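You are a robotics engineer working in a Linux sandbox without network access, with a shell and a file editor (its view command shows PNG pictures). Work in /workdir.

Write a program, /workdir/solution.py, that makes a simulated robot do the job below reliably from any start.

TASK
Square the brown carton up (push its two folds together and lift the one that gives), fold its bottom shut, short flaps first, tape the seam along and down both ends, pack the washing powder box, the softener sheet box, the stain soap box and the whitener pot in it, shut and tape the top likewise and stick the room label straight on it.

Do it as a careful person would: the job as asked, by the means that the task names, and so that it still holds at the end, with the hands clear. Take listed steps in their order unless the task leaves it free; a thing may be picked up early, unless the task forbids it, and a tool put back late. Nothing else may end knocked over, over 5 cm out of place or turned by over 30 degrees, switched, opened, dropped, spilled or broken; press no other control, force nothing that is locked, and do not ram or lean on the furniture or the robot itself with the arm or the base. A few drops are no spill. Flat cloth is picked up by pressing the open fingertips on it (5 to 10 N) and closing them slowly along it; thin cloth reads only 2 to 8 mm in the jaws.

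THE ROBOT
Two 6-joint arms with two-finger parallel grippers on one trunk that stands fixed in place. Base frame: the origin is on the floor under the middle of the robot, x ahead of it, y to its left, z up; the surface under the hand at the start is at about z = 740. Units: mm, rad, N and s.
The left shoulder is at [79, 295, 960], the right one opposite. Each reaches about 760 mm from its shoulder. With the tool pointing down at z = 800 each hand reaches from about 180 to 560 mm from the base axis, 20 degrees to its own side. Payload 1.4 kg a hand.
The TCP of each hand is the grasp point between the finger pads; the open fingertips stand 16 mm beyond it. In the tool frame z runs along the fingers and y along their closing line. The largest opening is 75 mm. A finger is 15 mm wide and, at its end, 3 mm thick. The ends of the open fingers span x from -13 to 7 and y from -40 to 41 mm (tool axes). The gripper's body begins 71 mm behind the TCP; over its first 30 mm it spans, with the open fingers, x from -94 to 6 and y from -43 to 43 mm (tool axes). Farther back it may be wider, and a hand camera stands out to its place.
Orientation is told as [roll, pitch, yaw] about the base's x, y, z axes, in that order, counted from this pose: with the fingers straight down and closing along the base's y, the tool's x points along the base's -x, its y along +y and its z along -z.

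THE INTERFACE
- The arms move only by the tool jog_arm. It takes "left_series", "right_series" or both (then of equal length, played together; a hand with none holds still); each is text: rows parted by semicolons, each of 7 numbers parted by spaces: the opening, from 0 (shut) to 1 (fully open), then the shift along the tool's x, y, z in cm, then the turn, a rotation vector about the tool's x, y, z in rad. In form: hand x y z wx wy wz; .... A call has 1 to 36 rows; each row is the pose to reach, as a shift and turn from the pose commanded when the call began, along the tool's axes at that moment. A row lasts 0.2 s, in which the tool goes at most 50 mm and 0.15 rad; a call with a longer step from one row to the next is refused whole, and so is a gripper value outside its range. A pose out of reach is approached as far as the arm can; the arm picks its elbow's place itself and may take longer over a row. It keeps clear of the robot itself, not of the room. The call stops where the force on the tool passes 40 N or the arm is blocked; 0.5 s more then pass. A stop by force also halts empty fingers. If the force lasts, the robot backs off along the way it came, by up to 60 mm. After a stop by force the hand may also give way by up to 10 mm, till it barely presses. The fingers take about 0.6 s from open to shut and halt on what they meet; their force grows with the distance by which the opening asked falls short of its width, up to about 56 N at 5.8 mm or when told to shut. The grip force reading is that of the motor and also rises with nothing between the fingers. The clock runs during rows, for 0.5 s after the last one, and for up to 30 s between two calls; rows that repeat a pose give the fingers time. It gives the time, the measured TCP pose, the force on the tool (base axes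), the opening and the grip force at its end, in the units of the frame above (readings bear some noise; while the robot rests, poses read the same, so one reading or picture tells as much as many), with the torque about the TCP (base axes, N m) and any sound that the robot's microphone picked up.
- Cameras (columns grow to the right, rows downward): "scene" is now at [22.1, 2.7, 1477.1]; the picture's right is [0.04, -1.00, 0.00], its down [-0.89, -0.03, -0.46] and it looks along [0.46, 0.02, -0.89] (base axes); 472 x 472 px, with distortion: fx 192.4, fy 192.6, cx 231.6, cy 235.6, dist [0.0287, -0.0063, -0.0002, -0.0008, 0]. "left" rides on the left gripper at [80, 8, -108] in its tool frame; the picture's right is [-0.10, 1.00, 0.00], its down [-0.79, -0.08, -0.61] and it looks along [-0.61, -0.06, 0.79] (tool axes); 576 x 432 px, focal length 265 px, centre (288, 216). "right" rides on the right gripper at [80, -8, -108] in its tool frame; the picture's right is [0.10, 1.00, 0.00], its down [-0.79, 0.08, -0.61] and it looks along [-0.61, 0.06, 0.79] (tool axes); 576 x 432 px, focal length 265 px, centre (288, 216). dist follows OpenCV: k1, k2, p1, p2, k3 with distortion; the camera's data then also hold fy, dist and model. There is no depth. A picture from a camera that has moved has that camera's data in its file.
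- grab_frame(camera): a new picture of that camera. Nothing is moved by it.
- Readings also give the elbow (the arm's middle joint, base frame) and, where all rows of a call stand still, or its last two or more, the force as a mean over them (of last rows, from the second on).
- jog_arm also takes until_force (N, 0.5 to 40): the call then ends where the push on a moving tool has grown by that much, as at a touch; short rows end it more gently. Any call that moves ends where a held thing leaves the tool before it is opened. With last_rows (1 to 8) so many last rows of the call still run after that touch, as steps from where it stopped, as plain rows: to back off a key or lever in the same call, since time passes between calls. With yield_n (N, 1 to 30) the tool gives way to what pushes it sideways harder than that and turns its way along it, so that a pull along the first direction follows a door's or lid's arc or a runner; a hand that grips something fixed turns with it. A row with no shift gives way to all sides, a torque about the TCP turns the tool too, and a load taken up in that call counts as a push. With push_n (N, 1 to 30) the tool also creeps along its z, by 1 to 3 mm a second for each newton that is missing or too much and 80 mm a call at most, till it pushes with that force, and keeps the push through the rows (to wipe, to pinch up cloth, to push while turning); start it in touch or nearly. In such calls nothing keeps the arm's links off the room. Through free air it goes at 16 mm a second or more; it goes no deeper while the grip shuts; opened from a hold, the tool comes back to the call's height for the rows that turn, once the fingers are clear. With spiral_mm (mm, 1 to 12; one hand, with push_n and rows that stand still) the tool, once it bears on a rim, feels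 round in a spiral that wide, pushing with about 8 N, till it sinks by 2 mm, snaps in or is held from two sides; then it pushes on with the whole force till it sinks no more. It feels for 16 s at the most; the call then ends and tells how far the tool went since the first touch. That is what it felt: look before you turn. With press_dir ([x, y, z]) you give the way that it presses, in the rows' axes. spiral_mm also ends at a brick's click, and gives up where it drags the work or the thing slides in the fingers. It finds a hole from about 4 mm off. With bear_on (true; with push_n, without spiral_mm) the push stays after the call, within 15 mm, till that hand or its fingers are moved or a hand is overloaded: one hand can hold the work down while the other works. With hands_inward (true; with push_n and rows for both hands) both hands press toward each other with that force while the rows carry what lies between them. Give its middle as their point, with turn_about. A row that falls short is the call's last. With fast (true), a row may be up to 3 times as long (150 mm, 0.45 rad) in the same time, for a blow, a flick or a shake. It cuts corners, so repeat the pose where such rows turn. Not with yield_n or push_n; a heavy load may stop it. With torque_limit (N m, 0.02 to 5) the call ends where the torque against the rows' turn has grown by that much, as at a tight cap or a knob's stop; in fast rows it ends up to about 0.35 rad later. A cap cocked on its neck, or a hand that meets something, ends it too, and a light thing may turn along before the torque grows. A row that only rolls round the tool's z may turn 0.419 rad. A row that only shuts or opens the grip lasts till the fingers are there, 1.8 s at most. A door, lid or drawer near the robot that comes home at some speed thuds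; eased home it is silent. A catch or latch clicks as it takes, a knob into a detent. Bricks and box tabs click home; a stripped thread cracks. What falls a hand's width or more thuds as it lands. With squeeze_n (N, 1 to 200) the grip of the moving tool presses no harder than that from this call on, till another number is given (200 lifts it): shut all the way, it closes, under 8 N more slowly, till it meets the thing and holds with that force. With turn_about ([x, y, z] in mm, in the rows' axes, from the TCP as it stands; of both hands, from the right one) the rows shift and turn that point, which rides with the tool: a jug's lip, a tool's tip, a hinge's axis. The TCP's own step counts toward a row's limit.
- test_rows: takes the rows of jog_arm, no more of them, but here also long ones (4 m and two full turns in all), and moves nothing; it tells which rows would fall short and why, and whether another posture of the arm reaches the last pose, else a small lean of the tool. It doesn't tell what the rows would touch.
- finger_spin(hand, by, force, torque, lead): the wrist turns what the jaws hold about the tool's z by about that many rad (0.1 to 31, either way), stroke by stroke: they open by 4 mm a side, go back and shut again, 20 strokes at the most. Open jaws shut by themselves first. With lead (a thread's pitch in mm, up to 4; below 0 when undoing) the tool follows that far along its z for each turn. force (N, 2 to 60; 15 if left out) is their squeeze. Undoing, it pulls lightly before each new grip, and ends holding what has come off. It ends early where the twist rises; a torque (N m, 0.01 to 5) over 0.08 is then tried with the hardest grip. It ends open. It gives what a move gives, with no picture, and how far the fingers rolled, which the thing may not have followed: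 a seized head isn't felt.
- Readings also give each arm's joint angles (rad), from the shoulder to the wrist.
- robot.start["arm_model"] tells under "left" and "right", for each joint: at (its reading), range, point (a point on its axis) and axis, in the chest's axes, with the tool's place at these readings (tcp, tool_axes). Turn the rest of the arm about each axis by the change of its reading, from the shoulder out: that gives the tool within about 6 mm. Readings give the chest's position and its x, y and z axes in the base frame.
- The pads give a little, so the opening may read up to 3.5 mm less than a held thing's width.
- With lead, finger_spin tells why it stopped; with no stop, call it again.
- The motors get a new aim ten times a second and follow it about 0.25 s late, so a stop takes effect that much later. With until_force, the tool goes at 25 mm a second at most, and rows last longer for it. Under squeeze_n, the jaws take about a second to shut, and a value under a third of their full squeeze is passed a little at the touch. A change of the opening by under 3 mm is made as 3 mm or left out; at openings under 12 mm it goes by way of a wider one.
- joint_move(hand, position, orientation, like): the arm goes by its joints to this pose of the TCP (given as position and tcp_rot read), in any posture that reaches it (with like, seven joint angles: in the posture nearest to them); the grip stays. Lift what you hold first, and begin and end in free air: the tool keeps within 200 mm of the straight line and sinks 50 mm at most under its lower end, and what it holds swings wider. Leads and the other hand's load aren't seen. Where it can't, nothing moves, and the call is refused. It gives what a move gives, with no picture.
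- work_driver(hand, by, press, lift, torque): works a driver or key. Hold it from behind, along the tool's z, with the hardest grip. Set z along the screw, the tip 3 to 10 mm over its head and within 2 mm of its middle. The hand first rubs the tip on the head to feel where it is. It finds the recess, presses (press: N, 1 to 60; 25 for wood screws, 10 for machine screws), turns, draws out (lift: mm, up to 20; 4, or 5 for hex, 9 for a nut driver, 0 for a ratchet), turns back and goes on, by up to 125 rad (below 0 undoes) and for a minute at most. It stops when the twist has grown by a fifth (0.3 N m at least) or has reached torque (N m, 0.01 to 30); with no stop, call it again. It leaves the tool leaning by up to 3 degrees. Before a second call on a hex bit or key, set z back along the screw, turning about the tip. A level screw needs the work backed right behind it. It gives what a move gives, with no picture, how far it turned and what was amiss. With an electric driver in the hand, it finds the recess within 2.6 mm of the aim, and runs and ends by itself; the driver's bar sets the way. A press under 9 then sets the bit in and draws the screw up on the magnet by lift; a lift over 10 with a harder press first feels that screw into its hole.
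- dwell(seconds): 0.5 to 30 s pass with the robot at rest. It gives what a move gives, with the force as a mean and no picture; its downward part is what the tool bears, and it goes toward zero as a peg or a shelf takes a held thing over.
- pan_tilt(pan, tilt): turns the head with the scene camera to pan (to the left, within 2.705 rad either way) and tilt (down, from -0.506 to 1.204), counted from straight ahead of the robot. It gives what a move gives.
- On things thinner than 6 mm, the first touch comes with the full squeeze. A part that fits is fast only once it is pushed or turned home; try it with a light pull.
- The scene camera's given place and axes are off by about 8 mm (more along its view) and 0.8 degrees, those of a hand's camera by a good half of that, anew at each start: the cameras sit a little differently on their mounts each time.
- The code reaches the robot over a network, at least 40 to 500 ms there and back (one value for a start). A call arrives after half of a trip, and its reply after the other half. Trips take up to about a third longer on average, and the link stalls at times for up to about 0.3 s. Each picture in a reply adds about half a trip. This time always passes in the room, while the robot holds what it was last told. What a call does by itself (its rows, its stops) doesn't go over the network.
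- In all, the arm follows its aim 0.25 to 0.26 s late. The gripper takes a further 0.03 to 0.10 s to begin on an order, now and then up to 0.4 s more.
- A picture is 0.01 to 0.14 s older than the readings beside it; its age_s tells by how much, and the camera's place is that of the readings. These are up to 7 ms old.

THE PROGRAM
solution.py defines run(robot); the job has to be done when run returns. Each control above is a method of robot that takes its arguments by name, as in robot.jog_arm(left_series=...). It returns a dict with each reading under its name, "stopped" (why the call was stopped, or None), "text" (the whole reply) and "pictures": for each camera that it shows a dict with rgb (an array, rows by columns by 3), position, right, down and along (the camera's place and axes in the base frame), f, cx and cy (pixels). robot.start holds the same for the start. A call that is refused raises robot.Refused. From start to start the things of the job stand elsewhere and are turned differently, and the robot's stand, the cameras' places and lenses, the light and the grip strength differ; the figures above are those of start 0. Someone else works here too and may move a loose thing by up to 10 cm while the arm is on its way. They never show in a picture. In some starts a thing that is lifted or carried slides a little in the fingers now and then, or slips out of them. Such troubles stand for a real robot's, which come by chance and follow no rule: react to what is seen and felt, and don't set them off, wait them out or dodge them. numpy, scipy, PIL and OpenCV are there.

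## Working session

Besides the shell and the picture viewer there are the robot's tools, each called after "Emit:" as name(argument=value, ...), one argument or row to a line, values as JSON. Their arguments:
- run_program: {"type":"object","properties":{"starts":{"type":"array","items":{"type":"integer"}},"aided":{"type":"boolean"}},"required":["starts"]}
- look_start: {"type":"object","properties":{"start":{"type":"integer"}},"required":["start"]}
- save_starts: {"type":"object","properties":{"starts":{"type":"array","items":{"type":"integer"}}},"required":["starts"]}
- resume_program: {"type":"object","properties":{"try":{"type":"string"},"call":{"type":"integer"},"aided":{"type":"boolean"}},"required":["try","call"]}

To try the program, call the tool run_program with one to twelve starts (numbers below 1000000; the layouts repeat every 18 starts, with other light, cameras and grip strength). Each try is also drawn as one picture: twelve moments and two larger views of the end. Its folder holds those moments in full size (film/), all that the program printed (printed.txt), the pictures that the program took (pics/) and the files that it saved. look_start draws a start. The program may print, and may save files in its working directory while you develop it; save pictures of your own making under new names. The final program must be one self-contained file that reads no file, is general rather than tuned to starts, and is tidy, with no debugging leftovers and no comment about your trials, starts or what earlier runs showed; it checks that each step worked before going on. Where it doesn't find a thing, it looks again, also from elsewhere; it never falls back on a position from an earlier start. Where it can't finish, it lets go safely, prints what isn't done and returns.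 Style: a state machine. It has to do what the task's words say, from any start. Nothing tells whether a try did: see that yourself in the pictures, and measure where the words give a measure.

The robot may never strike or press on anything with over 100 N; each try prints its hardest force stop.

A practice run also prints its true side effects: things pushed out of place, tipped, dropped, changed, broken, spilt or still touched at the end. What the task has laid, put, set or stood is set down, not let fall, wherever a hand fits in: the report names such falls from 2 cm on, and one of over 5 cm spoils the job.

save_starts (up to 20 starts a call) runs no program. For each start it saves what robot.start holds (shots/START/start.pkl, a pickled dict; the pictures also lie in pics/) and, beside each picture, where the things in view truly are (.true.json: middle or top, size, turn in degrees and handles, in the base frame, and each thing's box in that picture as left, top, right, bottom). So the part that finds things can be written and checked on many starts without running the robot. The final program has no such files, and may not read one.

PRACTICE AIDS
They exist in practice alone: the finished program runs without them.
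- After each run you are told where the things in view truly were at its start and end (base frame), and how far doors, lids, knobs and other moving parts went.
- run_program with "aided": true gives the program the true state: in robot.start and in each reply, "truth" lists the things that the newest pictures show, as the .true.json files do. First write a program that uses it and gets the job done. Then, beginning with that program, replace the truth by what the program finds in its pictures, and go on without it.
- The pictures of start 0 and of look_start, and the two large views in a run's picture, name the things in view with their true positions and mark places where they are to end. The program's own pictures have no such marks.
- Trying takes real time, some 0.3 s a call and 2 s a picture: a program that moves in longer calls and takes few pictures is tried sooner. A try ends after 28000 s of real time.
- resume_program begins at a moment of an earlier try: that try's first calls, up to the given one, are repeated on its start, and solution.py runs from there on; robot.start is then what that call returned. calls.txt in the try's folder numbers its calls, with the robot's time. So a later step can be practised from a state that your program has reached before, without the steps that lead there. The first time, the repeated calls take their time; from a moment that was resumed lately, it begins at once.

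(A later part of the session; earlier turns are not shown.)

Emit:
run_program(
  starts=[120,121,122,123,124,125,126,127,128,129,130,135],
)

```text
start 120: the program ran to its end; ended at 1292 s after 705 calls; force stops 1, the hardest at 40 N; side effects: none; picture: runs/148_start120/film.png
truly, at the start (base frame, mm): washing powder box middle [558.0, 283.0, 760.0], turned 77.0 degrees; brown carton inside top [293.0, 19.0, 818.0], turned -97.0 degrees; softener sheet box middle [475.0, 302.0, 757.0], turned 77.0 degrees; stain soap box middle [377.0, 280.0, 757.0], turned 77.0 degrees; whitener pot middle [396.0, 364.0, 764.0], turned 77.0 degrees; room label middle [576.0, -403.0, 815.0], turned -82.0 degrees; brown carton back bottom flap middle [230.0, -124.0, 751.0], turned to 0.0 degrees (shut 90.0, open 0.0); brown carton back wall middle [316.0, -135.0, 751.0], turned to 178.0 degrees (shut 90.0, open 0.0); brown carton front bottom flap middle [249.0, 24.0, 742.0], turned to 0.0 degrees (shut 90.0, open 0.0); brown carton left bottom flap middle [257.0, 59.0, 748.0], turned to 0.0 degrees (shut 90.0, open 0.0); brown carton left wall middle [339.0, 48.0, 748.0], turned to 2.0 degrees (shut 90.0, open 0.0); brown carton back top flap middle [402.0, -146.0, 751.0], turned to 0.0 degrees (shut 90.0, open 0.0); brown carton front top flap middle [420.0, 3.0, 742.0], turned to 0.0 degrees (shut 90.0, open 0.0); brown carton left top flap middle [421.0, 38.0, 748.0], turned to 0.0 degrees (shut 90.0, open 0.0); red tape gun middle [341.0, -372.0, 769.0], turned -3.0 degrees; goods tray middle [473.0, 302.0, 746.0], turned 77.0 degrees
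truly, at the end (base frame, mm): brown carton middle [434.0, 33.0, 790.0], turned -14.0 degrees; washing powder box middle [411.0, -3.0, 763.0], turned 163.0 degrees; softener sheet box middle [397.0, -74.0, 759.0], turned 165.0 degrees; stain soap box middle [396.0, -67.0, 785.0], turned 76.0 degrees; whitener pot middle [408.0, -1.0, 799.0], turned 74.0 degrees; room label middle [429.0, -13.0, 840.0], turned -105.0 degrees; red tape gun middle [339.0, -372.0, 769.0], turned -2.0 degrees; goods tray middle [473.0, 302.0, 746.0], turned 77.0 degrees; label feeder middle [602.0, -399.0, 777.0], turned -82.0 degrees; brown carton back wall middle [403.0, -118.0, 790.0], turned to 92.6 degrees (shut 90.0, open 0.0)
truly, parts that move: brown carton back bottom flap turns from 90 (shut) to 0 (open) degrees: 0 at the start, -2.4 to 90.4 on the way, 90 at the end; brown carton back wall turns from 90 (shut) to 0 (open) degrees: 178 at the start, 45 to 178 on the way, 92.6 at the end; brown carton front bottom flap turns from 90 (shut) to 0 (open) degrees: 0 at the start, -11.4 to 90.4 on the way, 90 at the end; brown carton left bottom flap turns from 90 (shut) to 0 (open) degrees: 0 at the start, -18.1 to 152.9 on the way, 89.7 at the end; brown carton left wall turns from 90 (shut) to 0 (open) degrees: 2 at the start, 2 to 135 on the way, 87.4 at the end; brown carton back top flap turns from 90 (shut) to 0 (open) degrees: 0 at the start, 0 to 90.3 on the way, 90.3 at the end; brown carton front top flap turns from 90 (shut) to 0 (open) degrees: 0 at the start, -3.6 to 90.3 on the way, 90.3 at the end; brown carton left top flap turns from 90 (shut) to 0 (open) degrees: 0 at the start, -102.2 to 100.3 on the way, 90 at the end
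open_carton: the arm was stopped: stopped in row 3 (right hand): the force on the tool passed its limit at 40 N (the readings are from after the stop); the commanded pose is now the measured one
The job is done.

start 121: the program ran to its end; ended at 1350 s after 744 calls; force stops 0; side effects: none; picture: runs/148_start121/film.png
truly, at the start (base frame, mm): brown carton middle [390.0, -6.0, 742.0], turned -92.0 degrees; washing powder box middle [384.0, 212.0, 760.0], turned -20.0 degrees; brown carton inside top [348.0, -5.0, 818.0], turned -92.0 degrees; softener sheet box middle [413.0, 292.0, 757.0], turned -20.0 degrees; stain soap box middle [404.0, 392.0, 757.0], turned -20.0 degrees; whitener pot middle [485.0, 363.0, 764.0], turned -20.0 degrees; room label middle [628.0, -446.0, 815.0], turned -79.0 degrees; goods tray middle [414.0, 295.0, 746.0], turned -20.0 degrees; brown carton back bottom flap middle [299.0, -153.0, 751.0], turned to 0.0 degrees (shut 90.0, open 0.0); brown carton front bottom flap middle [304.0, -3.0, 742.0], turned to 0.0 degrees (shut 90.0, open 0.0); brown carton left bottom flap middle [309.0, 32.0, 748.0], turned to 0.0 degrees (shut 90.0, open 0.0); brown carton left wall middle [392.0, 29.0, 748.0], turned to 2.0 degrees (shut 90.0, open 0.0); brown carton back wall middle [385.0, -156.0, 751.0], turned to 178.0 degrees (shut 90.0, open 0.0); brown carton left top flap middle [474.0, 26.0, 748.0], turned to 0.0 degrees (shut 90.0, open 0.0); brown carton front top flap middle [477.0, -9.0, 742.0], turned to 0.0 degrees (shut 90.0, open 0.0); brown carton back top flap middle [471.0, -159.0, 751.0], turned to 0.0 degrees (shut 90.0, open 0.0)
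truly, at the end (base frame, mm): brown carton middle [418.0, 50.0, 790.0], turned -14.0 degrees; washing powder box middle [396.0, 11.0, 763.0], turned -13.0 degrees; softener sheet box middle [380.0, -56.0, 759.0], turned -13.0 degrees; stain soap box middle [383.0, -52.0, 785.0], turned -103.0 degrees; whitener pot middle [392.0, 13.0, 799.0], turned -5.0 degrees; room label middle [410.0, 6.0, 840.0], turned -105.0 degrees; red tape gun middle [398.0, -402.0, 769.0], turned 11.0 degrees; goods tray middle [414.0, 295.0, 746.0], turned -20.0 degrees
truly, parts that move: brown carton back bottom flap turns from 90 (shut) to 0 (open) degrees: 0 at the start, -3 to 90.4 on the way, 90 at the end; brown carton front bottom flap turns from 90 (shut) to 0 (open) degrees: 0 at the start, -14.8 to 90.4 on the way, 90 at the end; brown carton left bottom flap turns from 90 (shut) to 0 (open) degrees: 0 at the start, -18.6 to 155.9 on the way, 89.7 at the end; brown carton left wall turns from 90 (shut) to 0 (open) degrees: 2 at the start, 2 to 135 on the way, 87.5 at the end; brown carton back wall turns from 90 (shut) to 0 (open) degrees: 178 at the start, 45 to 178 on the way, 92.5 at the end; brown carton left top flap turns from 90 (shut) to 0 (open) degrees: 0 at the start, -98.7 to 100.1 on the way, 90 at the end; brown carton front top flap turns from 90 (shut) to 0 (open) degrees: 0 at the start, -2.3 to 90.4 on the way, 90.3 at the end; brown carton back top flap turns from 90 (shut) to 0 (open) degrees: 0 at the start, -0.1 to 90.4 on the way, 90.2 at the end
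fold_short_flaps: the arms keep stopping
pick_good: the whitener pot is not in the hand
The job is done.

start 122: the program ran to its end; ended at 1326 s after 714 calls; force stops 0; side effects: none; picture: runs/148_start122/film.png
truly, at the start (base frame, mm): brown carton middle [407.0, -31.0, 742.0], turned -95.0 degrees; washing powder box middle [547.0, 277.0, 760.0], turned 100.0 degrees; brown carton inside top [365.0, -28.0, 818.0], turned -95.0 degrees; softener sheet box middle [463.0, 263.0, 757.0], turned 100.0 degrees; stain soap box middle [381.0, 204.0, 757.0], turned 100.0 degrees; whitener pot middle [366.0, 289.0, 764.0], turned 100.0 degrees; room label middle [619.0, -370.0, 815.0], turned -90.0 degrees; goods tray middle [460.0, 262.0, 746.0], turned 100.0 degrees; red tape gun middle [416.0, -380.0, 769.0], turned 0.0 degrees; brown carton left bottom flap middle [328.0, 11.0, 748.0], turned to 0.0 degrees (shut 90.0, open 0.0); brown carton left wall middle [410.0, 4.0, 748.0], turned to 2.0 degrees (shut 90.0, open 0.0); brown carton right bottom flap middle [308.0, -208.0, 744.0], turned to -0.0 degrees (shut 90.0, open 0.0); brown carton front bottom flap middle [321.0, -24.0, 742.0], turned to 0.0 degrees (shut 90.0, open 0.0); brown carton right wall middle [390.0, -216.0, 744.0], turned to 2.0 degrees (shut 90.0, open 0.0); brown carton left top flap middle [492.0, -4.0, 748.0], turned to 0.0 degrees (shut 90.0, open 0.0); brown carton back bottom flap middle [307.0, -173.0, 751.0], turned to 0.0 degrees (shut 90.0, open 0.0)
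truly, at the end (base frame, mm): brown carton middle [419.0, 45.0, 790.0], turned -16.0 degrees; washing powder box middle [393.0, 9.0, 762.0], turned 165.0 degrees; softener sheet box middle [377.0, -61.0, 759.0], turned 160.0 degrees; stain soap box middle [375.0, -56.0, 785.0], turned 69.0 degrees; whitener pot middle [387.0, 13.0, 798.0], turned 95.0 degrees; room label middle [413.0, 2.0, 840.0], turned -107.0 degrees; red tape gun middle [415.0, -380.0, 769.0], turned 0.0 degrees; goods tray middle [460.0, 262.0, 746.0], turned 100.0 degrees; brown carton back wall middle [383.0, -105.0, 790.0], turned to 92.4 degrees (shut 90.0, open 0.0)
truly, parts that move: brown carton left bottom flap turns from 90 (shut) to 0 (open) degrees: 0 at the start, -18.8 to 154.7 on the way, 89.7 at the end; brown carton left wall turns from 90 (shut) to 0 (open) degrees: 2 at the start, 2 to 135 on the way, 87.6 at the end; brown carton right bottom flap turns from 90 (shut) to 0 (open) degrees: -0 at the start, -0 to 155.5 on the way, 89.7 at the end; brown carton front bottom flap turns from 90 (shut) to 0 (open) degrees: 0 at the start, -13.7 to 90.4 on the way, 90 at the end; brown carton right wall turns from 90 (shut) to 0 (open) degrees: 2 at the start, 2 to 135 on the way, 87.6 at the end; brown carton left top flap turns from 90 (shut) to 0 (open) degrees: 0 at the start, -99.9 to 100.2 on the way, 90 at the end; brown carton back bottom flap turns from 90 (shut) to 0 (open) degrees: 0 at the start, -0.3 to 90.4 on the way, 90 at the end; brown carton back wall turns from 90 (shut) to 0 (open) degrees: 178 at the start, 45 to 178 on the way, 92.4 at the end
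pick_good: a finger came down on the softener sheet box
The job is done.

start 123: the program ran to its end; ended at 1304 s after 679 calls; force stops 0; side effects: none; picture: runs/148_start123/film.png
truly, at the start (base frame, mm): brown carton middle [435.0, -13.0, 742.0], turned -88.0 degrees; washing powder box middle [415.0, 300.0, 760.0], turned -87.0 degrees; brown carton inside top [393.0, -14.0, 818.0], turned -88.0 degrees; softener sheet box middle [500.0, 305.0, 757.0], turned -87.0 degrees; stain soap box middle [588.0, 353.0, 757.0], turned -87.0 degrees; whitener pot middle [593.0, 267.0, 764.0], turned -87.0 degrees; room label middle [624.0, -381.0, 815.0], turned -94.0 degrees; brown carton front bottom flap middle [349.0, -16.0, 742.0], turned to 0.0 degrees (shut 90.0, open 0.0); brown carton left bottom flap middle [352.0, 19.0, 748.0], turned to 0.0 degrees (shut 90.0, open 0.0); brown carton back bottom flap middle [355.0, -166.0, 751.0], turned to 0.0 degrees (shut 90.0, open 0.0); brown carton left wall middle [434.0, 22.0, 748.0], turned to 2.0 degrees (shut 90.0, open 0.0); brown carton back wall middle [441.0, -162.0, 751.0], turned to 178.0 degrees (shut 90.0, open 0.0); brown carton left top flap middle [516.0, 26.0, 748.0], turned to 0.0 degrees (shut 90.0, open 0.0); brown carton front top flap middle [522.0, -9.0, 742.0], turned to 0.0 degrees (shut 90.0, open 0.0); brown carton back top flap middle [528.0, -159.0, 751.0], turned to 0.0 degrees (shut 90.0, open 0.0); red tape gun middle [393.0, -385.0, 769.0], turned 8.0 degrees
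truly, at the end (base frame, mm): brown carton middle [415.0, 55.0, 790.0], turned -15.0 degrees; washing powder box middle [388.0, 17.0, 762.0], turned -13.0 degrees; softener sheet box middle [371.0, -51.0, 759.0], turned -15.0 degrees; stain soap box middle [370.0, -45.0, 785.0], turned -104.0 degrees; whitener pot middle [387.0, 14.0, 798.0], turned -90.0 degrees; room label middle [413.0, 6.0, 840.0], turned -106.0 degrees; red tape gun middle [391.0, -387.0, 769.0], turned 8.0 degrees; goods tray middle [503.0, 305.0, 746.0], turned -87.0 degrees
truly, parts that move: brown carton front bottom flap turns from 90 (shut) to 0 (open) degrees: 0 at the start, -13.7 to 90.4 on the way, 90 at the end; brown carton left bottom flap turns from 90 (shut) to 0 (open) degrees: 0 at the start, -18.3 to 152.6 on the way, 89.7 at the end; brown carton back bottom flap turns from 90 (shut) to 0 (open) degrees: 0 at the start, -1.5 to 90.3 on the way, 90 at the end; brown carton left wall turns from 90 (shut) to 0 (open) degrees: 2 at the start, 2 to 135 on the way, 87.4 at the end; brown carton back wall turns from 90 (shut) to 0 (open) degrees: 178 at the start, 45 to 178 on the way, 92.6 at the end; brown carton left top flap turns from 90 (shut) to 0 (open) degrees: 0 at the start, -101.1 to 100.3 on the way, 90 at the end; brown carton front top flap turns from 90 (shut) to 0 (open) degrees: 0 at the start, -2.7 to 90.3 on the way, 90.3 at the end; brown carton back top flap turns from 90 (shut) to 0 (open) degrees: 0 at the start, 0 to 90.4 on the way, 90.2 at the end
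The job is done.

start 124: the program ran to its end; ended at 1273 s after 667 calls; force stops 0; side effects: none; picture: runs/148_start124/film.png
truly, at the start (base frame, mm): brown carton middle [456.0, -47.0, 742.0], turned -105.0 degrees; washing powder box middle [554.0, 195.0, 760.0], turned 40.0 degrees; brown carton inside top [415.0, -36.0, 818.0], turned -105.0 degrees; softener sheet box middle [499.0, 261.0, 757.0], turned 40.0 degrees; stain soap box middle [408.0, 303.0, 757.0], turned 40.0 degrees; whitener pot middle [474.0, 358.0, 764.0], turned 40.0 degrees; brown carton back bottom flap middle [333.0, -169.0, 751.0], turned to 0.0 degrees (shut 90.0, open 0.0); brown carton front bottom flap middle [373.0, -25.0, 742.0], turned to 0.0 degrees (shut 90.0, open 0.0); brown carton back wall middle [417.0, -192.0, 751.0], turned to 178.0 degrees (shut 90.0, open 0.0); brown carton left bottom flap middle [385.0, 8.0, 748.0], turned to 0.0 degrees (shut 90.0, open 0.0); brown carton left wall middle [465.0, -13.0, 748.0], turned to 2.0 degrees (shut 90.0, open 0.0); brown carton back top flap middle [500.0, -214.0, 751.0], turned to 0.0 degrees (shut 90.0, open 0.0); brown carton front top flap middle [539.0, -70.0, 742.0], turned to 0.0 degrees (shut 90.0, open 0.0); brown carton left top flap middle [545.0, -35.0, 748.0], turned to 0.0 degrees (shut 90.0, open 0.0); red tape gun middle [474.0, -422.0, 769.0], turned 11.0 degrees; goods tray middle [497.0, 263.0, 746.0], turned 40.0 degrees
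truly, at the end (base frame, mm): brown carton middle [412.0, 77.0, 790.0], turned -17.0 degrees; washing powder box middle [390.0, 45.0, 763.0], turned -19.0 degrees; brown carton inside top [389.0, 4.0, 748.0], turned -17.0 degrees; softener sheet box middle [372.0, -22.0, 760.0], turned -17.0 degrees; stain soap box middle [369.0, -19.0, 786.0], turned 72.0 degrees; whitener pot middle [390.0, 43.0, 799.0], turned 46.0 degrees; room label middle [402.0, 24.0, 840.0], turned -108.0 degrees; red tape gun middle [472.0, -423.0, 769.0], turned 10.0 degrees; goods tray middle [497.0, 265.0, 746.0], turned 39.0 degrees
truly, parts that move: brown carton back bottom flap turns from 90 (shut) to 0 (open) degrees: 0 at the start, -0.1 to 90.7 on the way, 90 at the end; brown carton front bottom flap turns from 90 (shut) to 0 (open) degrees: 0 at the start, -13.6 to 90.8 on the way, 90 at the end; brown carton back wall turns from 90 (shut) to 0 (open) degrees: 178 at the start, 45 to 178 on the way, 90.6 at the end; brown carton left bottom flap turns from 90 (shut) to 0 (open) degrees: 0 at the start, -18.8 to 158.9 on the way, 89.7 at the end; brown carton left wall turns from 90 (shut) to 0 (open) degrees: 2 at the start, 2 to 135 on the way, 89.4 at the end; brown carton back top flap turns from 90 (shut) to 0 (open) degrees: 0 at the start, -0.1 to 90.4 on the way, 90.2 at the end; brown carton front top flap turns from 90 (shut) to 0 (open) degrees: 0 at the start, -1.3 to 90.4 on the way, 90.3 at the end; brown carton left top flap turns from 90 (shut) to 0 (open) degrees: 0 at the start, -99 to 115.9 on the way, 90 at the end
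The job is done.

start 125: the program ran to its end; ended at 1241 s after 675 calls; force stops 0; side effects: none; picture: runs/148_start125/film.png
truly, at the start (base frame, mm): brown carton middle [430.0, -36.0, 742.0], turned -93.0 degrees; washing powder box middle [553.0, 327.0, 760.0], turned 108.0 degrees; brown carton inside top [388.0, -34.0, 818.0], turned -93.0 degrees; softener sheet box middle [472.0, 300.0, 757.0], turned 108.0 degrees; stain soap box middle [399.0, 230.0, 757.0], turned 108.0 degrees; whitener pot middle [372.0, 312.0, 764.0], turned 108.0 degrees; room label middle [691.0, -385.0, 815.0], turned -106.0 degrees; brown carton front bottom flap middle [344.0, -32.0, 742.0], turned to 0.0 degrees (shut 90.0, open 0.0); brown carton left bottom flap middle [349.0, 3.0, 748.0], turned to 0.0 degrees (shut 90.0, open 0.0); brown carton back bottom flap middle [337.0, -182.0, 751.0], turned to 0.0 degrees (shut 90.0, open 0.0); brown carton left wall middle [432.0, -1.0, 748.0], turned to 2.0 degrees (shut 90.0, open 0.0); brown carton back wall middle [423.0, -186.0, 751.0], turned to 178.0 degrees (shut 90.0, open 0.0); brown carton left top flap middle [514.0, -5.0, 748.0], turned to 0.0 degrees (shut 90.0, open 0.0); brown carton front top flap middle [516.0, -40.0, 742.0], turned to 0.0 degrees (shut 90.0, open 0.0); brown carton back top flap middle [509.0, -190.0, 751.0], turned to 0.0 degrees (shut 90.0, open 0.0); goods tray middle [469.0, 299.0, 746.0], turned 108.0 degrees
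truly, at the end (base frame, mm): brown carton middle [427.0, 16.0, 790.0], turned -19.0 degrees; washing powder box middle [401.0, -23.0, 762.0], turned 164.0 degrees; softener sheet box middle [382.0, -92.0, 759.0], turned 162.0 degrees; stain soap box middle [383.0, -86.0, 785.0], turned 71.0 degrees; whitener pot middle [402.0, -23.0, 798.0], turned 123.0 degrees; room label middle [420.0, -34.0, 840.0], turned -111.0 degrees; red tape gun middle [460.0, -423.0, 769.0], turned 2.0 degrees; goods tray middle [469.0, 299.0, 746.0], turned 108.0 degrees; brown carton back wall middle [384.0, -132.0, 790.0], turned to 92.6 degrees (shut 90.0, open 0.0)
truly, parts that move: brown carton front bottom flap turns from 90 (shut) to 0 (open) degrees: 0 at the start, -13.1 to 90.3 on the way, 90 at the end; brown carton left bottom flap turns from 90 (shut) to 0 (open) degrees: 0 at the start, -18.7 to 152.4 on the way, 89.7 at the end; brown carton back bottom flap turns from 90 (shut) to 0 (open) degrees: 0 at the start, -3.6 to 90.4 on the way, 90 at the end; brown carton left wall turns from 90 (shut) to 0 (open) degrees: 2 at the start, 2 to 135 on the way, 87.4 at the end; brown carton back wall turns from 90 (shut) to 0 (open) degrees: 178 at the start, 45 to 178 on the way, 92.6 at the end; brown carton left top flap turns from 90 (shut) to 0 (open) degrees: 0 at the start, -101.2 to 100.3 on the way, 89.9 at the end; brown carton front top flap turns from 90 (shut) to 0 (open) degrees: 0 at the start, -1.7 to 90.3 on the way, 90.1 at the end; brown carton back top flap turns from 90 (shut) to 0 (open) degrees: 0 at the start, -0.1 to 90.4 on the way, 90.2 at the end
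The job is done.

start 126: the program ran to its end; ended at 1550 s after 704 calls; force stops 0; side effects: none; picture: runs/148_start126/film.png
truly, at the start (base frame, mm): brown carton middle [308.0, -19.0, 742.0], turned -90.0 degrees; washing powder box middle [401.0, 391.0, 760.0], turned 145.0 degrees; brown carton inside top [266.0, -19.0, 818.0], turned -90.0 degrees; softener sheet box middle [352.0, 321.0, 757.0], turned 145.0 degrees; stain soap box middle [335.0, 222.0, 757.0], turned 145.0 degrees; whitener pot middle [264.0, 271.0, 764.0], turned 145.0 degrees; room label middle [550.0, -365.0, 815.0], turned -108.0 degrees; brown carton front bottom flap middle [222.0, -18.0, 742.0], turned to 0.0 degrees (shut 90.0, open 0.0); brown carton left bottom flap middle [226.0, 17.0, 748.0], turned to 0.0 degrees (shut 90.0, open 0.0); brown carton left wall middle [308.0, 16.0, 748.0], turned to 2.0 degrees (shut 90.0, open 0.0); goods tray middle [350.0, 319.0, 746.0], turned 145.0 degrees; brown carton back wall middle [307.0, -169.0, 751.0], turned to 178.0 degrees (shut 90.0, open 0.0); brown carton back bottom flap middle [221.0, -168.0, 751.0], turned to 0.0 degrees (shut 90.0, open 0.0); brown carton left top flap middle [391.0, 16.0, 748.0], turned to 0.0 degrees (shut 90.0, open 0.0); brown carton front top flap middle [395.0, -19.0, 742.0], turned to 0.0 degrees (shut 90.0, open 0.0); brown carton back top flap middle [394.0, -169.0, 751.0], turned to 0.0 degrees (shut 90.0, open 0.0)
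truly, at the end (base frame, mm): brown carton middle [405.0, 43.0, 790.0], turned -15.0 degrees; washing powder box middle [380.0, 8.0, 762.0], turned 165.0 degrees; softener sheet box middle [365.0, -60.0, 759.0], turned 165.0 degrees; stain soap box middle [367.0, -60.0, 785.0], turned 75.0 degrees; whitener pot middle [380.0, 8.0, 798.0], turned -175.0 degrees; room label middle [397.0, -4.0, 840.0], turned -106.0 degrees; red tape gun middle [318.0, -381.0, 769.0], turned -25.0 degrees; goods tray middle [350.0, 319.0, 746.0], turned 145.0 degrees; label feeder middle [575.0, -373.0, 777.0], turned -108.0 degrees
truly, parts that move: brown carton front bottom flap turns from 90 (shut) to 0 (open) degrees: 0 at the start, -13.6 to 90.5 on the way, 90 at the end; brown carton left bottom flap turns from 90 (shut) to 0 (open) degrees: 0 at the start, -18.6 to 153.1 on the way, 89.7 at the end; brown carton left wall turns from 90 (shut) to 0 (open) degrees: 2 at the start, 2 to 135 on the way, 88 at the end; brown carton back wall turns from 90 (shut) to 0 (open) degrees: 178 at the start, 45 to 178 on the way, 92 at the end; brown carton back bottom flap turns from 90 (shut) to 0 (open) degrees: 0 at the start, -0.8 to 90.5 on the way, 90 at the end; brown carton left top flap turns from 90 (shut) to 0 (open) degrees: 0 at the start, -98.4 to 100.3 on the way, 90 at the end; brown carton front top flap turns from 90 (shut) to 0 (open) degrees: 0 at the start, -1.5 to 90.4 on the way, 90.3 at the end; brown carton back top flap turns from 90 (shut) to 0 (open) degrees: 0 at the start, 0 to 90.5 on the way, 90.2 at the end
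pick_good: the softener sheet box is not in the hand
The job is done.

start 127: the program ran to its end; ended at 1488 s after 781 calls; force stops 1, the hardest at 40 N; side effects: none; picture: runs/148_start127/film.png
truly, at the start (base frame, mm): washing powder box middle [496.0, 240.0, 760.0], turned -41.0 degrees; brown carton inside top [380.0, -67.0, 818.0], turned -83.0 degrees; softener sheet box middle [551.0, 305.0, 757.0], turned -41.0 degrees; stain soap box middle [577.0, 402.0, 757.0], turned -41.0 degrees; whitener pot middle [643.0, 346.0, 764.0], turned -41.0 degrees; room label middle [680.0, -435.0, 815.0], turned -94.0 degrees; brown carton front bottom flap middle [337.0, -72.0, 742.0], turned to 0.0 degrees (shut 90.0, open 0.0); brown carton left bottom flap middle [336.0, -37.0, 748.0], turned to 0.0 degrees (shut 90.0, open 0.0); brown carton back bottom flap middle [355.0, -221.0, 751.0], turned to 0.0 degrees (shut 90.0, open 0.0); brown carton left wall middle [418.0, -27.0, 748.0], turned to 2.0 degrees (shut 90.0, open 0.0); brown carton back wall middle [441.0, -210.0, 751.0], turned to 178.0 degrees (shut 90.0, open 0.0); brown carton left top flap middle [499.0, -16.0, 748.0], turned to 0.0 degrees (shut 90.0, open 0.0); brown carton front top flap middle [508.0, -50.0, 742.0], turned to 0.0 degrees (shut 90.0, open 0.0); brown carton back top flap middle [527.0, -199.0, 751.0], turned to 0.0 degrees (shut 90.0, open 0.0); goods tray middle [553.0, 307.0, 746.0], turned -41.0 degrees; red tape gun middle [457.0, -474.0, 769.0], turned 4.0 degrees
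truly, at the end (base frame, mm): brown carton middle [420.0, 64.0, 790.0], turned -19.0 degrees; washing powder box middle [388.0, 33.0, 762.0], turned -19.0 degrees; brown carton inside top [395.0, -9.0, 748.0], turned -19.0 degrees; softener sheet box middle [366.0, -33.0, 759.0], turned -20.0 degrees; stain soap box middle [370.0, -30.0, 785.0], turned -111.0 degrees; whitener pot middle [384.0, 35.0, 798.0], turned -70.0 degrees; room label middle [406.0, 19.0, 840.0], turned -108.0 degrees; red tape gun middle [457.0, -473.0, 769.0], turned 4.0 degrees; goods tray middle [553.0, 307.0, 746.0], turned -41.0 degrees
truly, parts that move: brown carton front bottom flap turns from 90 (shut) to 0 (open) degrees: 0 at the start, -14.4 to 90.4 on the way, 90 at the end; brown carton left bottom flap turns from 90 (shut) to 0 (open) degrees: 0 at the start, -18.8 to 150.2 on the way, 89.7 at the end; brown carton back bottom flap turns from 90 (shut) to 0 (open) degrees: 0 at the start, -0.4 to 90.4 on the way, 90 at the end; brown carton left wall turns from 90 (shut) to 0 (open) degrees: 2 at the start, 2 to 135 on the way, 88.1 at the end; brown carton back wall turns from 90 (shut) to 0 (open) degrees: 178 at the start, 45 to 178 on the way, 91.9 at the end; brown carton left top flap turns from 90 (shut) to 0 (open) degrees: 0 at the start, -99.4 to 100.2 on the way, 89.9 at the end; brown carton front top flap turns from 90 (shut) to 0 (open) degrees: 0 at the start, -1.4 to 90.3 on the way, 90.2 at the end; brown carton back top flap turns from 90 (shut) to 0 (open) degrees: 0 at the start, 0 to 90.4 on the way, 90.2 at the end
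check_turn: the carton did not turn over
check_turn: the carton did not turn over
check_turn: the carton did not turn over
check_turn: the carton did not turn over
take_gun: the arm was stopped: stopped in row 1 (right hand): the force on the tool passed its limit at 40 N (the readings are from after the stop); the commanded pose is now the measured one
The job is done.

start 128: the program ran to its end; ended at 656 s after 317 calls; force stops 0; side effects: none; picture: runs/148_start128/film.png
truly, at the start (base frame, mm): brown carton middle [336.0, -58.0, 742.0], turned -65.0 degrees; washing powder box middle [423.0, 281.0, 760.0], turned 121.0 degrees; brown carton inside top [298.0, -75.0, 818.0], turned -65.0 degrees; softener sheet box middle [350.0, 237.0, 757.0], turned 121.0 degrees; stain soap box middle [294.0, 154.0, 757.0], turned 121.0 degrees; whitener pot middle [250.0, 227.0, 764.0], turned 121.0 degrees; room label middle [631.0, -426.0, 815.0], turned -95.0 degrees; goods tray middle [347.0, 236.0, 746.0], turned 121.0 degrees; brown carton left top flap middle [396.0, 9.0, 748.0], turned to 0.0 degrees (shut 90.0, open 0.0); brown carton left bottom flap middle [247.0, -60.0, 748.0], turned to 0.0 degrees (shut 90.0, open 0.0); brown carton front bottom flap middle [258.0, -94.0, 742.0], turned to 0.0 degrees (shut 90.0, open 0.0); brown carton left wall middle [321.0, -26.0, 748.0], turned to 2.0 degrees (shut 90.0, open 0.0); brown carton front top flap middle [414.0, -22.0, 742.0], turned to 0.0 degrees (shut 90.0, open 0.0); brown carton back bottom flap middle [321.0, -230.0, 751.0], turned to 0.0 degrees (shut 90.0, open 0.0); brown carton back wall middle [399.0, -194.0, 751.0], turned to 178.0 degrees (shut 90.0, open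 0.0); brown carton back top flap middle [477.0, -158.0, 751.0], turned to 0.0 degrees (shut 90.0, open 0.0)
truly, at the end (base frame, mm): washing powder box middle [423.0, 281.0, 760.0], turned 121.0 degrees; brown carton inside top [436.0, -271.0, 906.0], turned 142.0 degrees; softener sheet box middle [350.0, 237.0, 757.0], turned 121.0 degrees; stain soap box middle [294.0, 154.0, 757.0], turned 121.0 degrees; whitener pot middle [250.0, 228.0, 764.0], turned 121.0 degrees; room label middle [631.0, -426.0, 815.0], turned -95.0 degrees; brown carton back wall middle [386.0, -329.0, 864.0], turned to 91.7 degrees (shut 90.0, open 0.0); brown carton back bottom flap middle [405.0, -305.0, 935.0], turned to 53.0 degrees (shut 90.0, open 0.0); red tape gun middle [378.0, -475.0, 769.0], turned 47.0 degrees; brown carton right bottom flap middle [376.0, -225.0, 909.0], turned to 89.5 degrees (shut 90.0, open 0.0); brown carton back top flap middle [385.0, -330.0, 778.0], turned to -1.3 degrees (shut 90.0, open 0.0); brown carton left bottom flap middle [494.0, -314.0, 909.0], turned to 88.3 degrees (shut 90.0, open 0.0); brown carton right wall middle [346.0, -201.0, 864.0], turned to 88.3 degrees (shut 90.0, open 0.0); brown carton front bottom flap middle [465.0, -234.0, 936.0], turned to 51.9 degrees (shut 90.0, open 0.0); brown carton left wall middle [523.0, -338.0, 864.0], turned to 88.3 degrees (shut 90.0, open 0.0); brown carton right top flap middle [347.0, -201.0, 782.0], turned to 0.2 degrees (shut 90.0, open 0.0)
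truly, parts that move: brown carton left top flap turns from 90 (shut) to 0 (open) degrees: 0 at the start, 0 to 0 on the way, -0 at the end; brown carton left bottom flap turns from 90 (shut) to 0 (open) degrees: 0 at the start, -19 to 153 on the way, 88.3 at the end; brown carton front bottom flap turns from 90 (shut) to 0 (open) degrees: 0 at the start, -14.6 to 90.3 on the way, 51.9 at the end; brown carton left wall turns from 90 (shut) to 0 (open) degrees: 2 at the start, 2 to 135 on the way, 88.3 at the end; brown carton front top flap turns from 90 (shut) to 0 (open) degrees: 0 at the start, -3.3 to 2.6 on the way, 0.1 at the end; brown carton back bottom flap turns from 90 (shut) to 0 (open) degrees: 0 at the start, 0 to 90.3 on the way, 53 at the end; brown carton back wall turns from 90 (shut) to 0 (open) degrees: 178 at the start, 45 to 178 on the way, 91.7 at the end; brown carton back top flap turns from 90 (shut) to 0 (open) degrees: 0 at the start, -1.3 to 5.4 on the way, -1.3 at the end
tape_far_end: the right hand cannot reach [ 556.  -13. 1089.]
take_gun: the carton is not as it should be
take_gun: the carton is not as it should be
take_gun: the carton is not as it should be
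take_gun: the carton is not as it should be
take_gun: the carton is not as it should be
take_gun: the carton is not as it should be
take_gun: the carton is not as it should be
Not done: taping its bottom; packing the four goods; shutting its top; taping its top; sticking the label on straight.

start 129: the program ran to its end; ended at 1289 s after 704 calls; force stops 0; side effects: none; picture: runs/148_start129/film.png
truly, at the start (base frame, mm): brown carton middle [377.0, -31.0, 742.0], turned -86.0 degrees; washing powder box middle [410.0, 239.0, 760.0], turned 102.0 degrees; brown carton inside top [335.0, -33.0, 818.0], turned -86.0 degrees; softener sheet box middle [327.0, 221.0, 757.0], turned 102.0 degrees; stain soap box middle [247.0, 159.0, 757.0], turned 102.0 degrees; whitener pot middle [229.0, 243.0, 764.0], turned 102.0 degrees; room label middle [620.0, -360.0, 815.0], turned -88.0 degrees; brown carton back bottom flap middle [300.0, -186.0, 751.0], turned to 0.0 degrees (shut 90.0, open 0.0); brown carton front bottom flap middle [291.0, -36.0, 742.0], turned to 0.0 degrees (shut 90.0, open 0.0); brown carton back wall middle [386.0, -180.0, 751.0], turned to 178.0 degrees (shut 90.0, open 0.0); brown carton left bottom flap middle [293.0, -1.0, 748.0], turned to 0.0 degrees (shut 90.0, open 0.0); goods tray middle [324.0, 220.0, 746.0], turned 102.0 degrees; brown carton left wall middle [375.0, 4.0, 748.0], turned to 2.0 degrees (shut 90.0, open 0.0); brown carton back top flap middle [473.0, -175.0, 751.0], turned to 0.0 degrees (shut 90.0, open 0.0); brown carton front top flap middle [463.0, -25.0, 742.0], turned to 0.0 degrees (shut 90.0, open 0.0); brown carton left top flap middle [457.0, 9.0, 748.0], turned to 0.0 degrees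 (shut 90.0, open 0.0)
truly, at the end (base frame, mm): brown carton middle [401.0, 58.0, 790.0], turned -14.0 degrees; washing powder box middle [378.0, 21.0, 762.0], turned 166.0 degrees; softener sheet box middle [365.0, -48.0, 759.0], turned 168.0 degrees; stain soap box middle [365.0, -47.0, 785.0], turned 78.0 degrees; whitener pot middle [386.0, 18.0, 798.0], turned 158.0 degrees; room label middle [397.0, 13.0, 840.0], turned -105.0 degrees; red tape gun middle [393.0, -364.0, 769.0], turned -12.0 degrees; goods tray middle [324.0, 220.0, 746.0], turned 102.0 degrees
truly, parts that move: brown carton back bottom flap turns from 90 (shut) to 0 (open) degrees: 0 at the start, -3.5 to 90.4 on the way, 90 at the end; brown carton front bottom flap turns from 90 (shut) to 0 (open) degrees: 0 at the start, -13.5 to 90.4 on the way, 90 at the end; brown carton back wall turns from 90 (shut) to 0 (open) degrees: 178 at the start, 45 to 178 on the way, 92.6 at the end; brown carton left bottom flap turns from 90 (shut) to 0 (open) degrees: 0 at the start, -18.8 to 152.5 on the way, 89.7 at the end; brown carton left wall turns from 90 (shut) to 0 (open) degrees: 2 at the start, 2 to 135 on the way, 87.4 at the end; brown carton back top flap turns from 90 (shut) to 0 (open) degrees: 0 at the start, -0.2 to 90.3 on the way, 90.2 at the end; brown carton front top flap turns from 90 (shut) to 0 (open) degrees: 0 at the start, -2.4 to 90.4 on the way, 90.3 at the end; brown carton left top flap turns from 90 (shut) to 0 (open) degrees: 0 at the start, -100.7 to 116 on the way, 90 at the end
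The job is done.

start 130: the program ran to its end; ended at 1261 s after 683 calls; force stops 0; side effects: none; picture: runs/148_start130/film.png
truly, at the start (base frame, mm): brown carton middle [338.0, -48.0, 742.0], turned -110.0 degrees; washing powder box middle [328.0, 229.0, 760.0], turned 9.0 degrees; brown carton inside top [299.0, -34.0, 818.0], turned -110.0 degrees; softener sheet box middle [315.0, 313.0, 757.0], turned 9.0 degrees; stain soap box middle [259.0, 397.0, 757.0], turned 9.0 degrees; whitener pot middle [344.0, 410.0, 764.0], turned 9.0 degrees; room label middle [580.0, -457.0, 815.0], turned -79.0 degrees; brown carton left wall middle [350.0, -15.0, 748.0], turned to 2.0 degrees (shut 90.0, open 0.0); brown carton front bottom flap middle [257.0, -19.0, 742.0], turned to 0.0 degrees (shut 90.0, open 0.0); brown carton back wall middle [287.0, -189.0, 751.0], turned to 178.0 degrees (shut 90.0, open 0.0); brown carton left bottom flap middle [273.0, 13.0, 748.0], turned to 0.0 degrees (shut 90.0, open 0.0); brown carton front top flap middle [419.0, -78.0, 742.0], turned to 0.0 degrees (shut 90.0, open 0.0); brown carton left top flap middle [428.0, -43.0, 748.0], turned to 0.0 degrees (shut 90.0, open 0.0); brown carton back bottom flap middle [206.0, -160.0, 751.0], turned to 0.0 degrees (shut 90.0, open 0.0); brown carton back top flap middle [368.0, -219.0, 751.0], turned to 0.0 degrees (shut 90.0, open 0.0); goods tray middle [315.0, 316.0, 746.0], turned 9.0 degrees
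truly, at the end (base frame, mm): brown carton middle [410.0, 40.0, 790.0], turned -17.0 degrees; washing powder box middle [381.0, 2.0, 762.0], turned -17.0 degrees; softener sheet box middle [361.0, -64.0, 759.0], turned -13.0 degrees; stain soap box middle [363.0, -62.0, 785.0], turned 76.0 degrees; whitener pot middle [377.0, 5.0, 798.0], turned -1.0 degrees; room label middle [402.0, -6.0, 840.0], turned -108.0 degrees; red tape gun middle [345.0, -452.0, 769.0], turned -8.0 degrees; goods tray middle [315.0, 316.0, 746.0], turned 9.0 degrees; label feeder middle [606.0, -452.0, 777.0], turned -79.0 degrees
truly, parts that move: brown carton left wall turns from 90 (shut) to 0 (open) degrees: 2 at the start, 2 to 135 on the way, 87.7 at the end; brown carton front bottom flap turns from 90 (shut) to 0 (open) degrees: 0 at the start, -13.8 to 90.5 on the way, 90 at the end; brown carton back wall turns from 90 (shut) to 0 (open) degrees: 178 at the start, 45 to 178 on the way, 92.3 at the end; brown carton left bottom flap turns from 90 (shut) to 0 (open) degrees: 0 at the start, -18.6 to 155.5 on the way, 89.7 at the end; brown carton front top flap turns from 90 (shut) to 0 (open) degrees: 0 at the start, -1.4 to 90.4 on the way, 90.3 at the end; brown carton left top flap turns from 90 (shut) to 0 (open) degrees: 0 at the start, -100.8 to 100.2 on the way, 90 at the end; brown carton back bottom flap turns from 90 (shut) to 0 (open) degrees: 0 at the start, -2.2 to 90.4 on the way, 90 at the end; brown carton back top flap turns from 90 (shut) to 0 (open) degrees: 0 at the start, 0 to 90.4 on the way, 90.2 at the end
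The job is done.

start 135: the program ran to its end; ended at 2029 s after 1140 calls; force stops 0; side effects: none; picture: runs/148_start135/film.png
truly, at the start (base frame, mm): brown carton middle [299.0, 5.0, 742.0], turned -90.0 degrees; washing powder box middle [227.0, 293.0, 760.0], turned -71.0 degrees; brown carton inside top [257.0, 5.0, 818.0], turned -90.0 degrees; softener sheet box middle [307.0, 320.0, 757.0], turned -71.0 degrees; stain soap box middle [379.0, 390.0, 757.0], turned -71.0 degrees; whitener pot middle [407.0, 309.0, 764.0], turned -71.0 degrees; room label middle [519.0, -370.0, 815.0], turned -90.0 degrees; goods tray middle [310.0, 321.0, 746.0], turned -71.0 degrees; brown carton left wall middle [299.0, 40.0, 748.0], turned to 2.0 degrees (shut 90.0, open 0.0); brown carton front bottom flap middle [213.0, 5.0, 742.0], turned to 0.0 degrees (shut 90.0, open 0.0); brown carton left bottom flap middle [217.0, 40.0, 748.0], turned to 0.0 degrees (shut 90.0, open 0.0); brown carton back wall middle [299.0, -145.0, 751.0], turned to 178.0 degrees (shut 90.0, open 0.0); brown carton back bottom flap middle [213.0, -145.0, 751.0], turned to 0.0 degrees (shut 90.0, open 0.0); brown carton left top flap middle [382.0, 40.0, 748.0], turned to 0.0 degrees (shut 90.0, open 0.0); brown carton front top flap middle [386.0, 5.0, 742.0], turned to 0.0 degrees (shut 90.0, open 0.0); brown carton back top flap middle [386.0, -145.0, 751.0], turned to 0.0 degrees (shut 90.0, open 0.0)
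truly, at the end (base frame, mm): brown carton middle [380.0, 39.0, 790.0], turned -15.0 degrees; washing powder box middle [363.0, 0.0, 763.0], turned -21.0 degrees; softener sheet box middle [340.0, -68.0, 759.0], turned -15.0 degrees; stain soap box middle [341.0, -69.0, 785.0], turned -105.0 degrees; whitener pot middle [357.0, -2.0, 799.0], turned -82.0 degrees; room label middle [373.0, -6.0, 840.0], turned -105.0 degrees; red tape gun middle [331.0, -385.0, 769.0], turned -9.0 degrees; goods tray middle [310.0, 321.0, 746.0], turned -71.0 degrees; label feeder middle [545.0, -370.0, 777.0], turned -90.0 degrees; brown carton back wall middle [344.0, -111.0, 790.0], turned to 91.1 degrees (shut 90.0, open 0.0)
truly, parts that move: brown carton left wall turns from 90 (shut) to 0 (open) degrees: 2 at the start, 2 to 135 on the way, 88.9 at the end; brown carton front bottom flap turns from 90 (shut) to 0 (open) degrees: 0 at the start, -14 to 90.5 on the way, 90 at the end; brown carton left bottom flap turns from 90 (shut) to 0 (open) degrees: 0 at the start, -18.8 to 152.3 on the way, 89.7 at the end; brown carton back wall turns from 90 (shut) to 0 (open) degrees: 178 at the start, 45 to 178 on the way, 91.1 at the end; brown carton back bottom flap turns from 90 (shut) to 0 (open) degrees: 0 at the start, -0.5 to 90.6 on the way, 90 at the end; brown carton left top flap turns from 90 (shut) to 0 (open) degrees: 0 at the start, -99.3 to 99 on the way, 90 at the end; brown carton front top flap turns from 90 (shut) to 0 (open) degrees: 0 at the start, -3 to 90.4 on the way, 90.3 at the end; brown carton back top flap turns from 90 (shut) to 0 (open) degrees: 0 at the start, 0 to 90.3 on the way, 90.2 at the end
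tape_far_end: the gun sits badly in the hand
lay_gun_down: the gun slipped out of the hand
take_gun: the gun slipped out of the hand
pick_good: the whitener pot is not in the hand
tape_near_end: the tape was not cut
tape_near_end: the tape was not cut
tape_near_end: the tape was not cut
tape_near_end: the tape was not cut
The job is done.
```

```bash
cd /workdir && python tmp/ends.py 148; ls runs/148_start128 runs/148_start128/film | head -40; cat tmp/ends.py
```

```text
runs/148_start128:
calls.txt
film
film.png
pics
printed.txt
solution.py

runs/148_start128/film:
00_0s.png
01_82s.png
02_112s.png
03_183s.png
04_292s.png
05_358s.png
06_450s.png
07_482s.png
08_570s.png
09_610s.png
10_623s.png
11_656s.png
import sys,glob,json,cv2,numpy as np
ims=[]
for r in sorted(glob.glob('/workdir/runs/%s_start*'%sys.argv[1])):
    f=sorted(glob.glob(r+'/pics/*scene.png'),key=lambda s:int(s.split('/')[-1].split('_')[0]))[-1]
    im=cv2.imread(f); c=cv2.resize(im[190:280,190:280],None,fx=3.5,fy=3.5,interpolation=cv2.INTER_CUBIC)
    cv2.putText(c,r.split('start')[1],(4,16),0,.55,(0,0,255),2); ims.append(c)
while len(ims)%4: ims.append(ims[0]*0)
cv2.imwrite('/workdir/tmp/o.png',np.vstack([np.hstack(ims[i:i+4]) for i in range(0,len(ims),4)]))
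```

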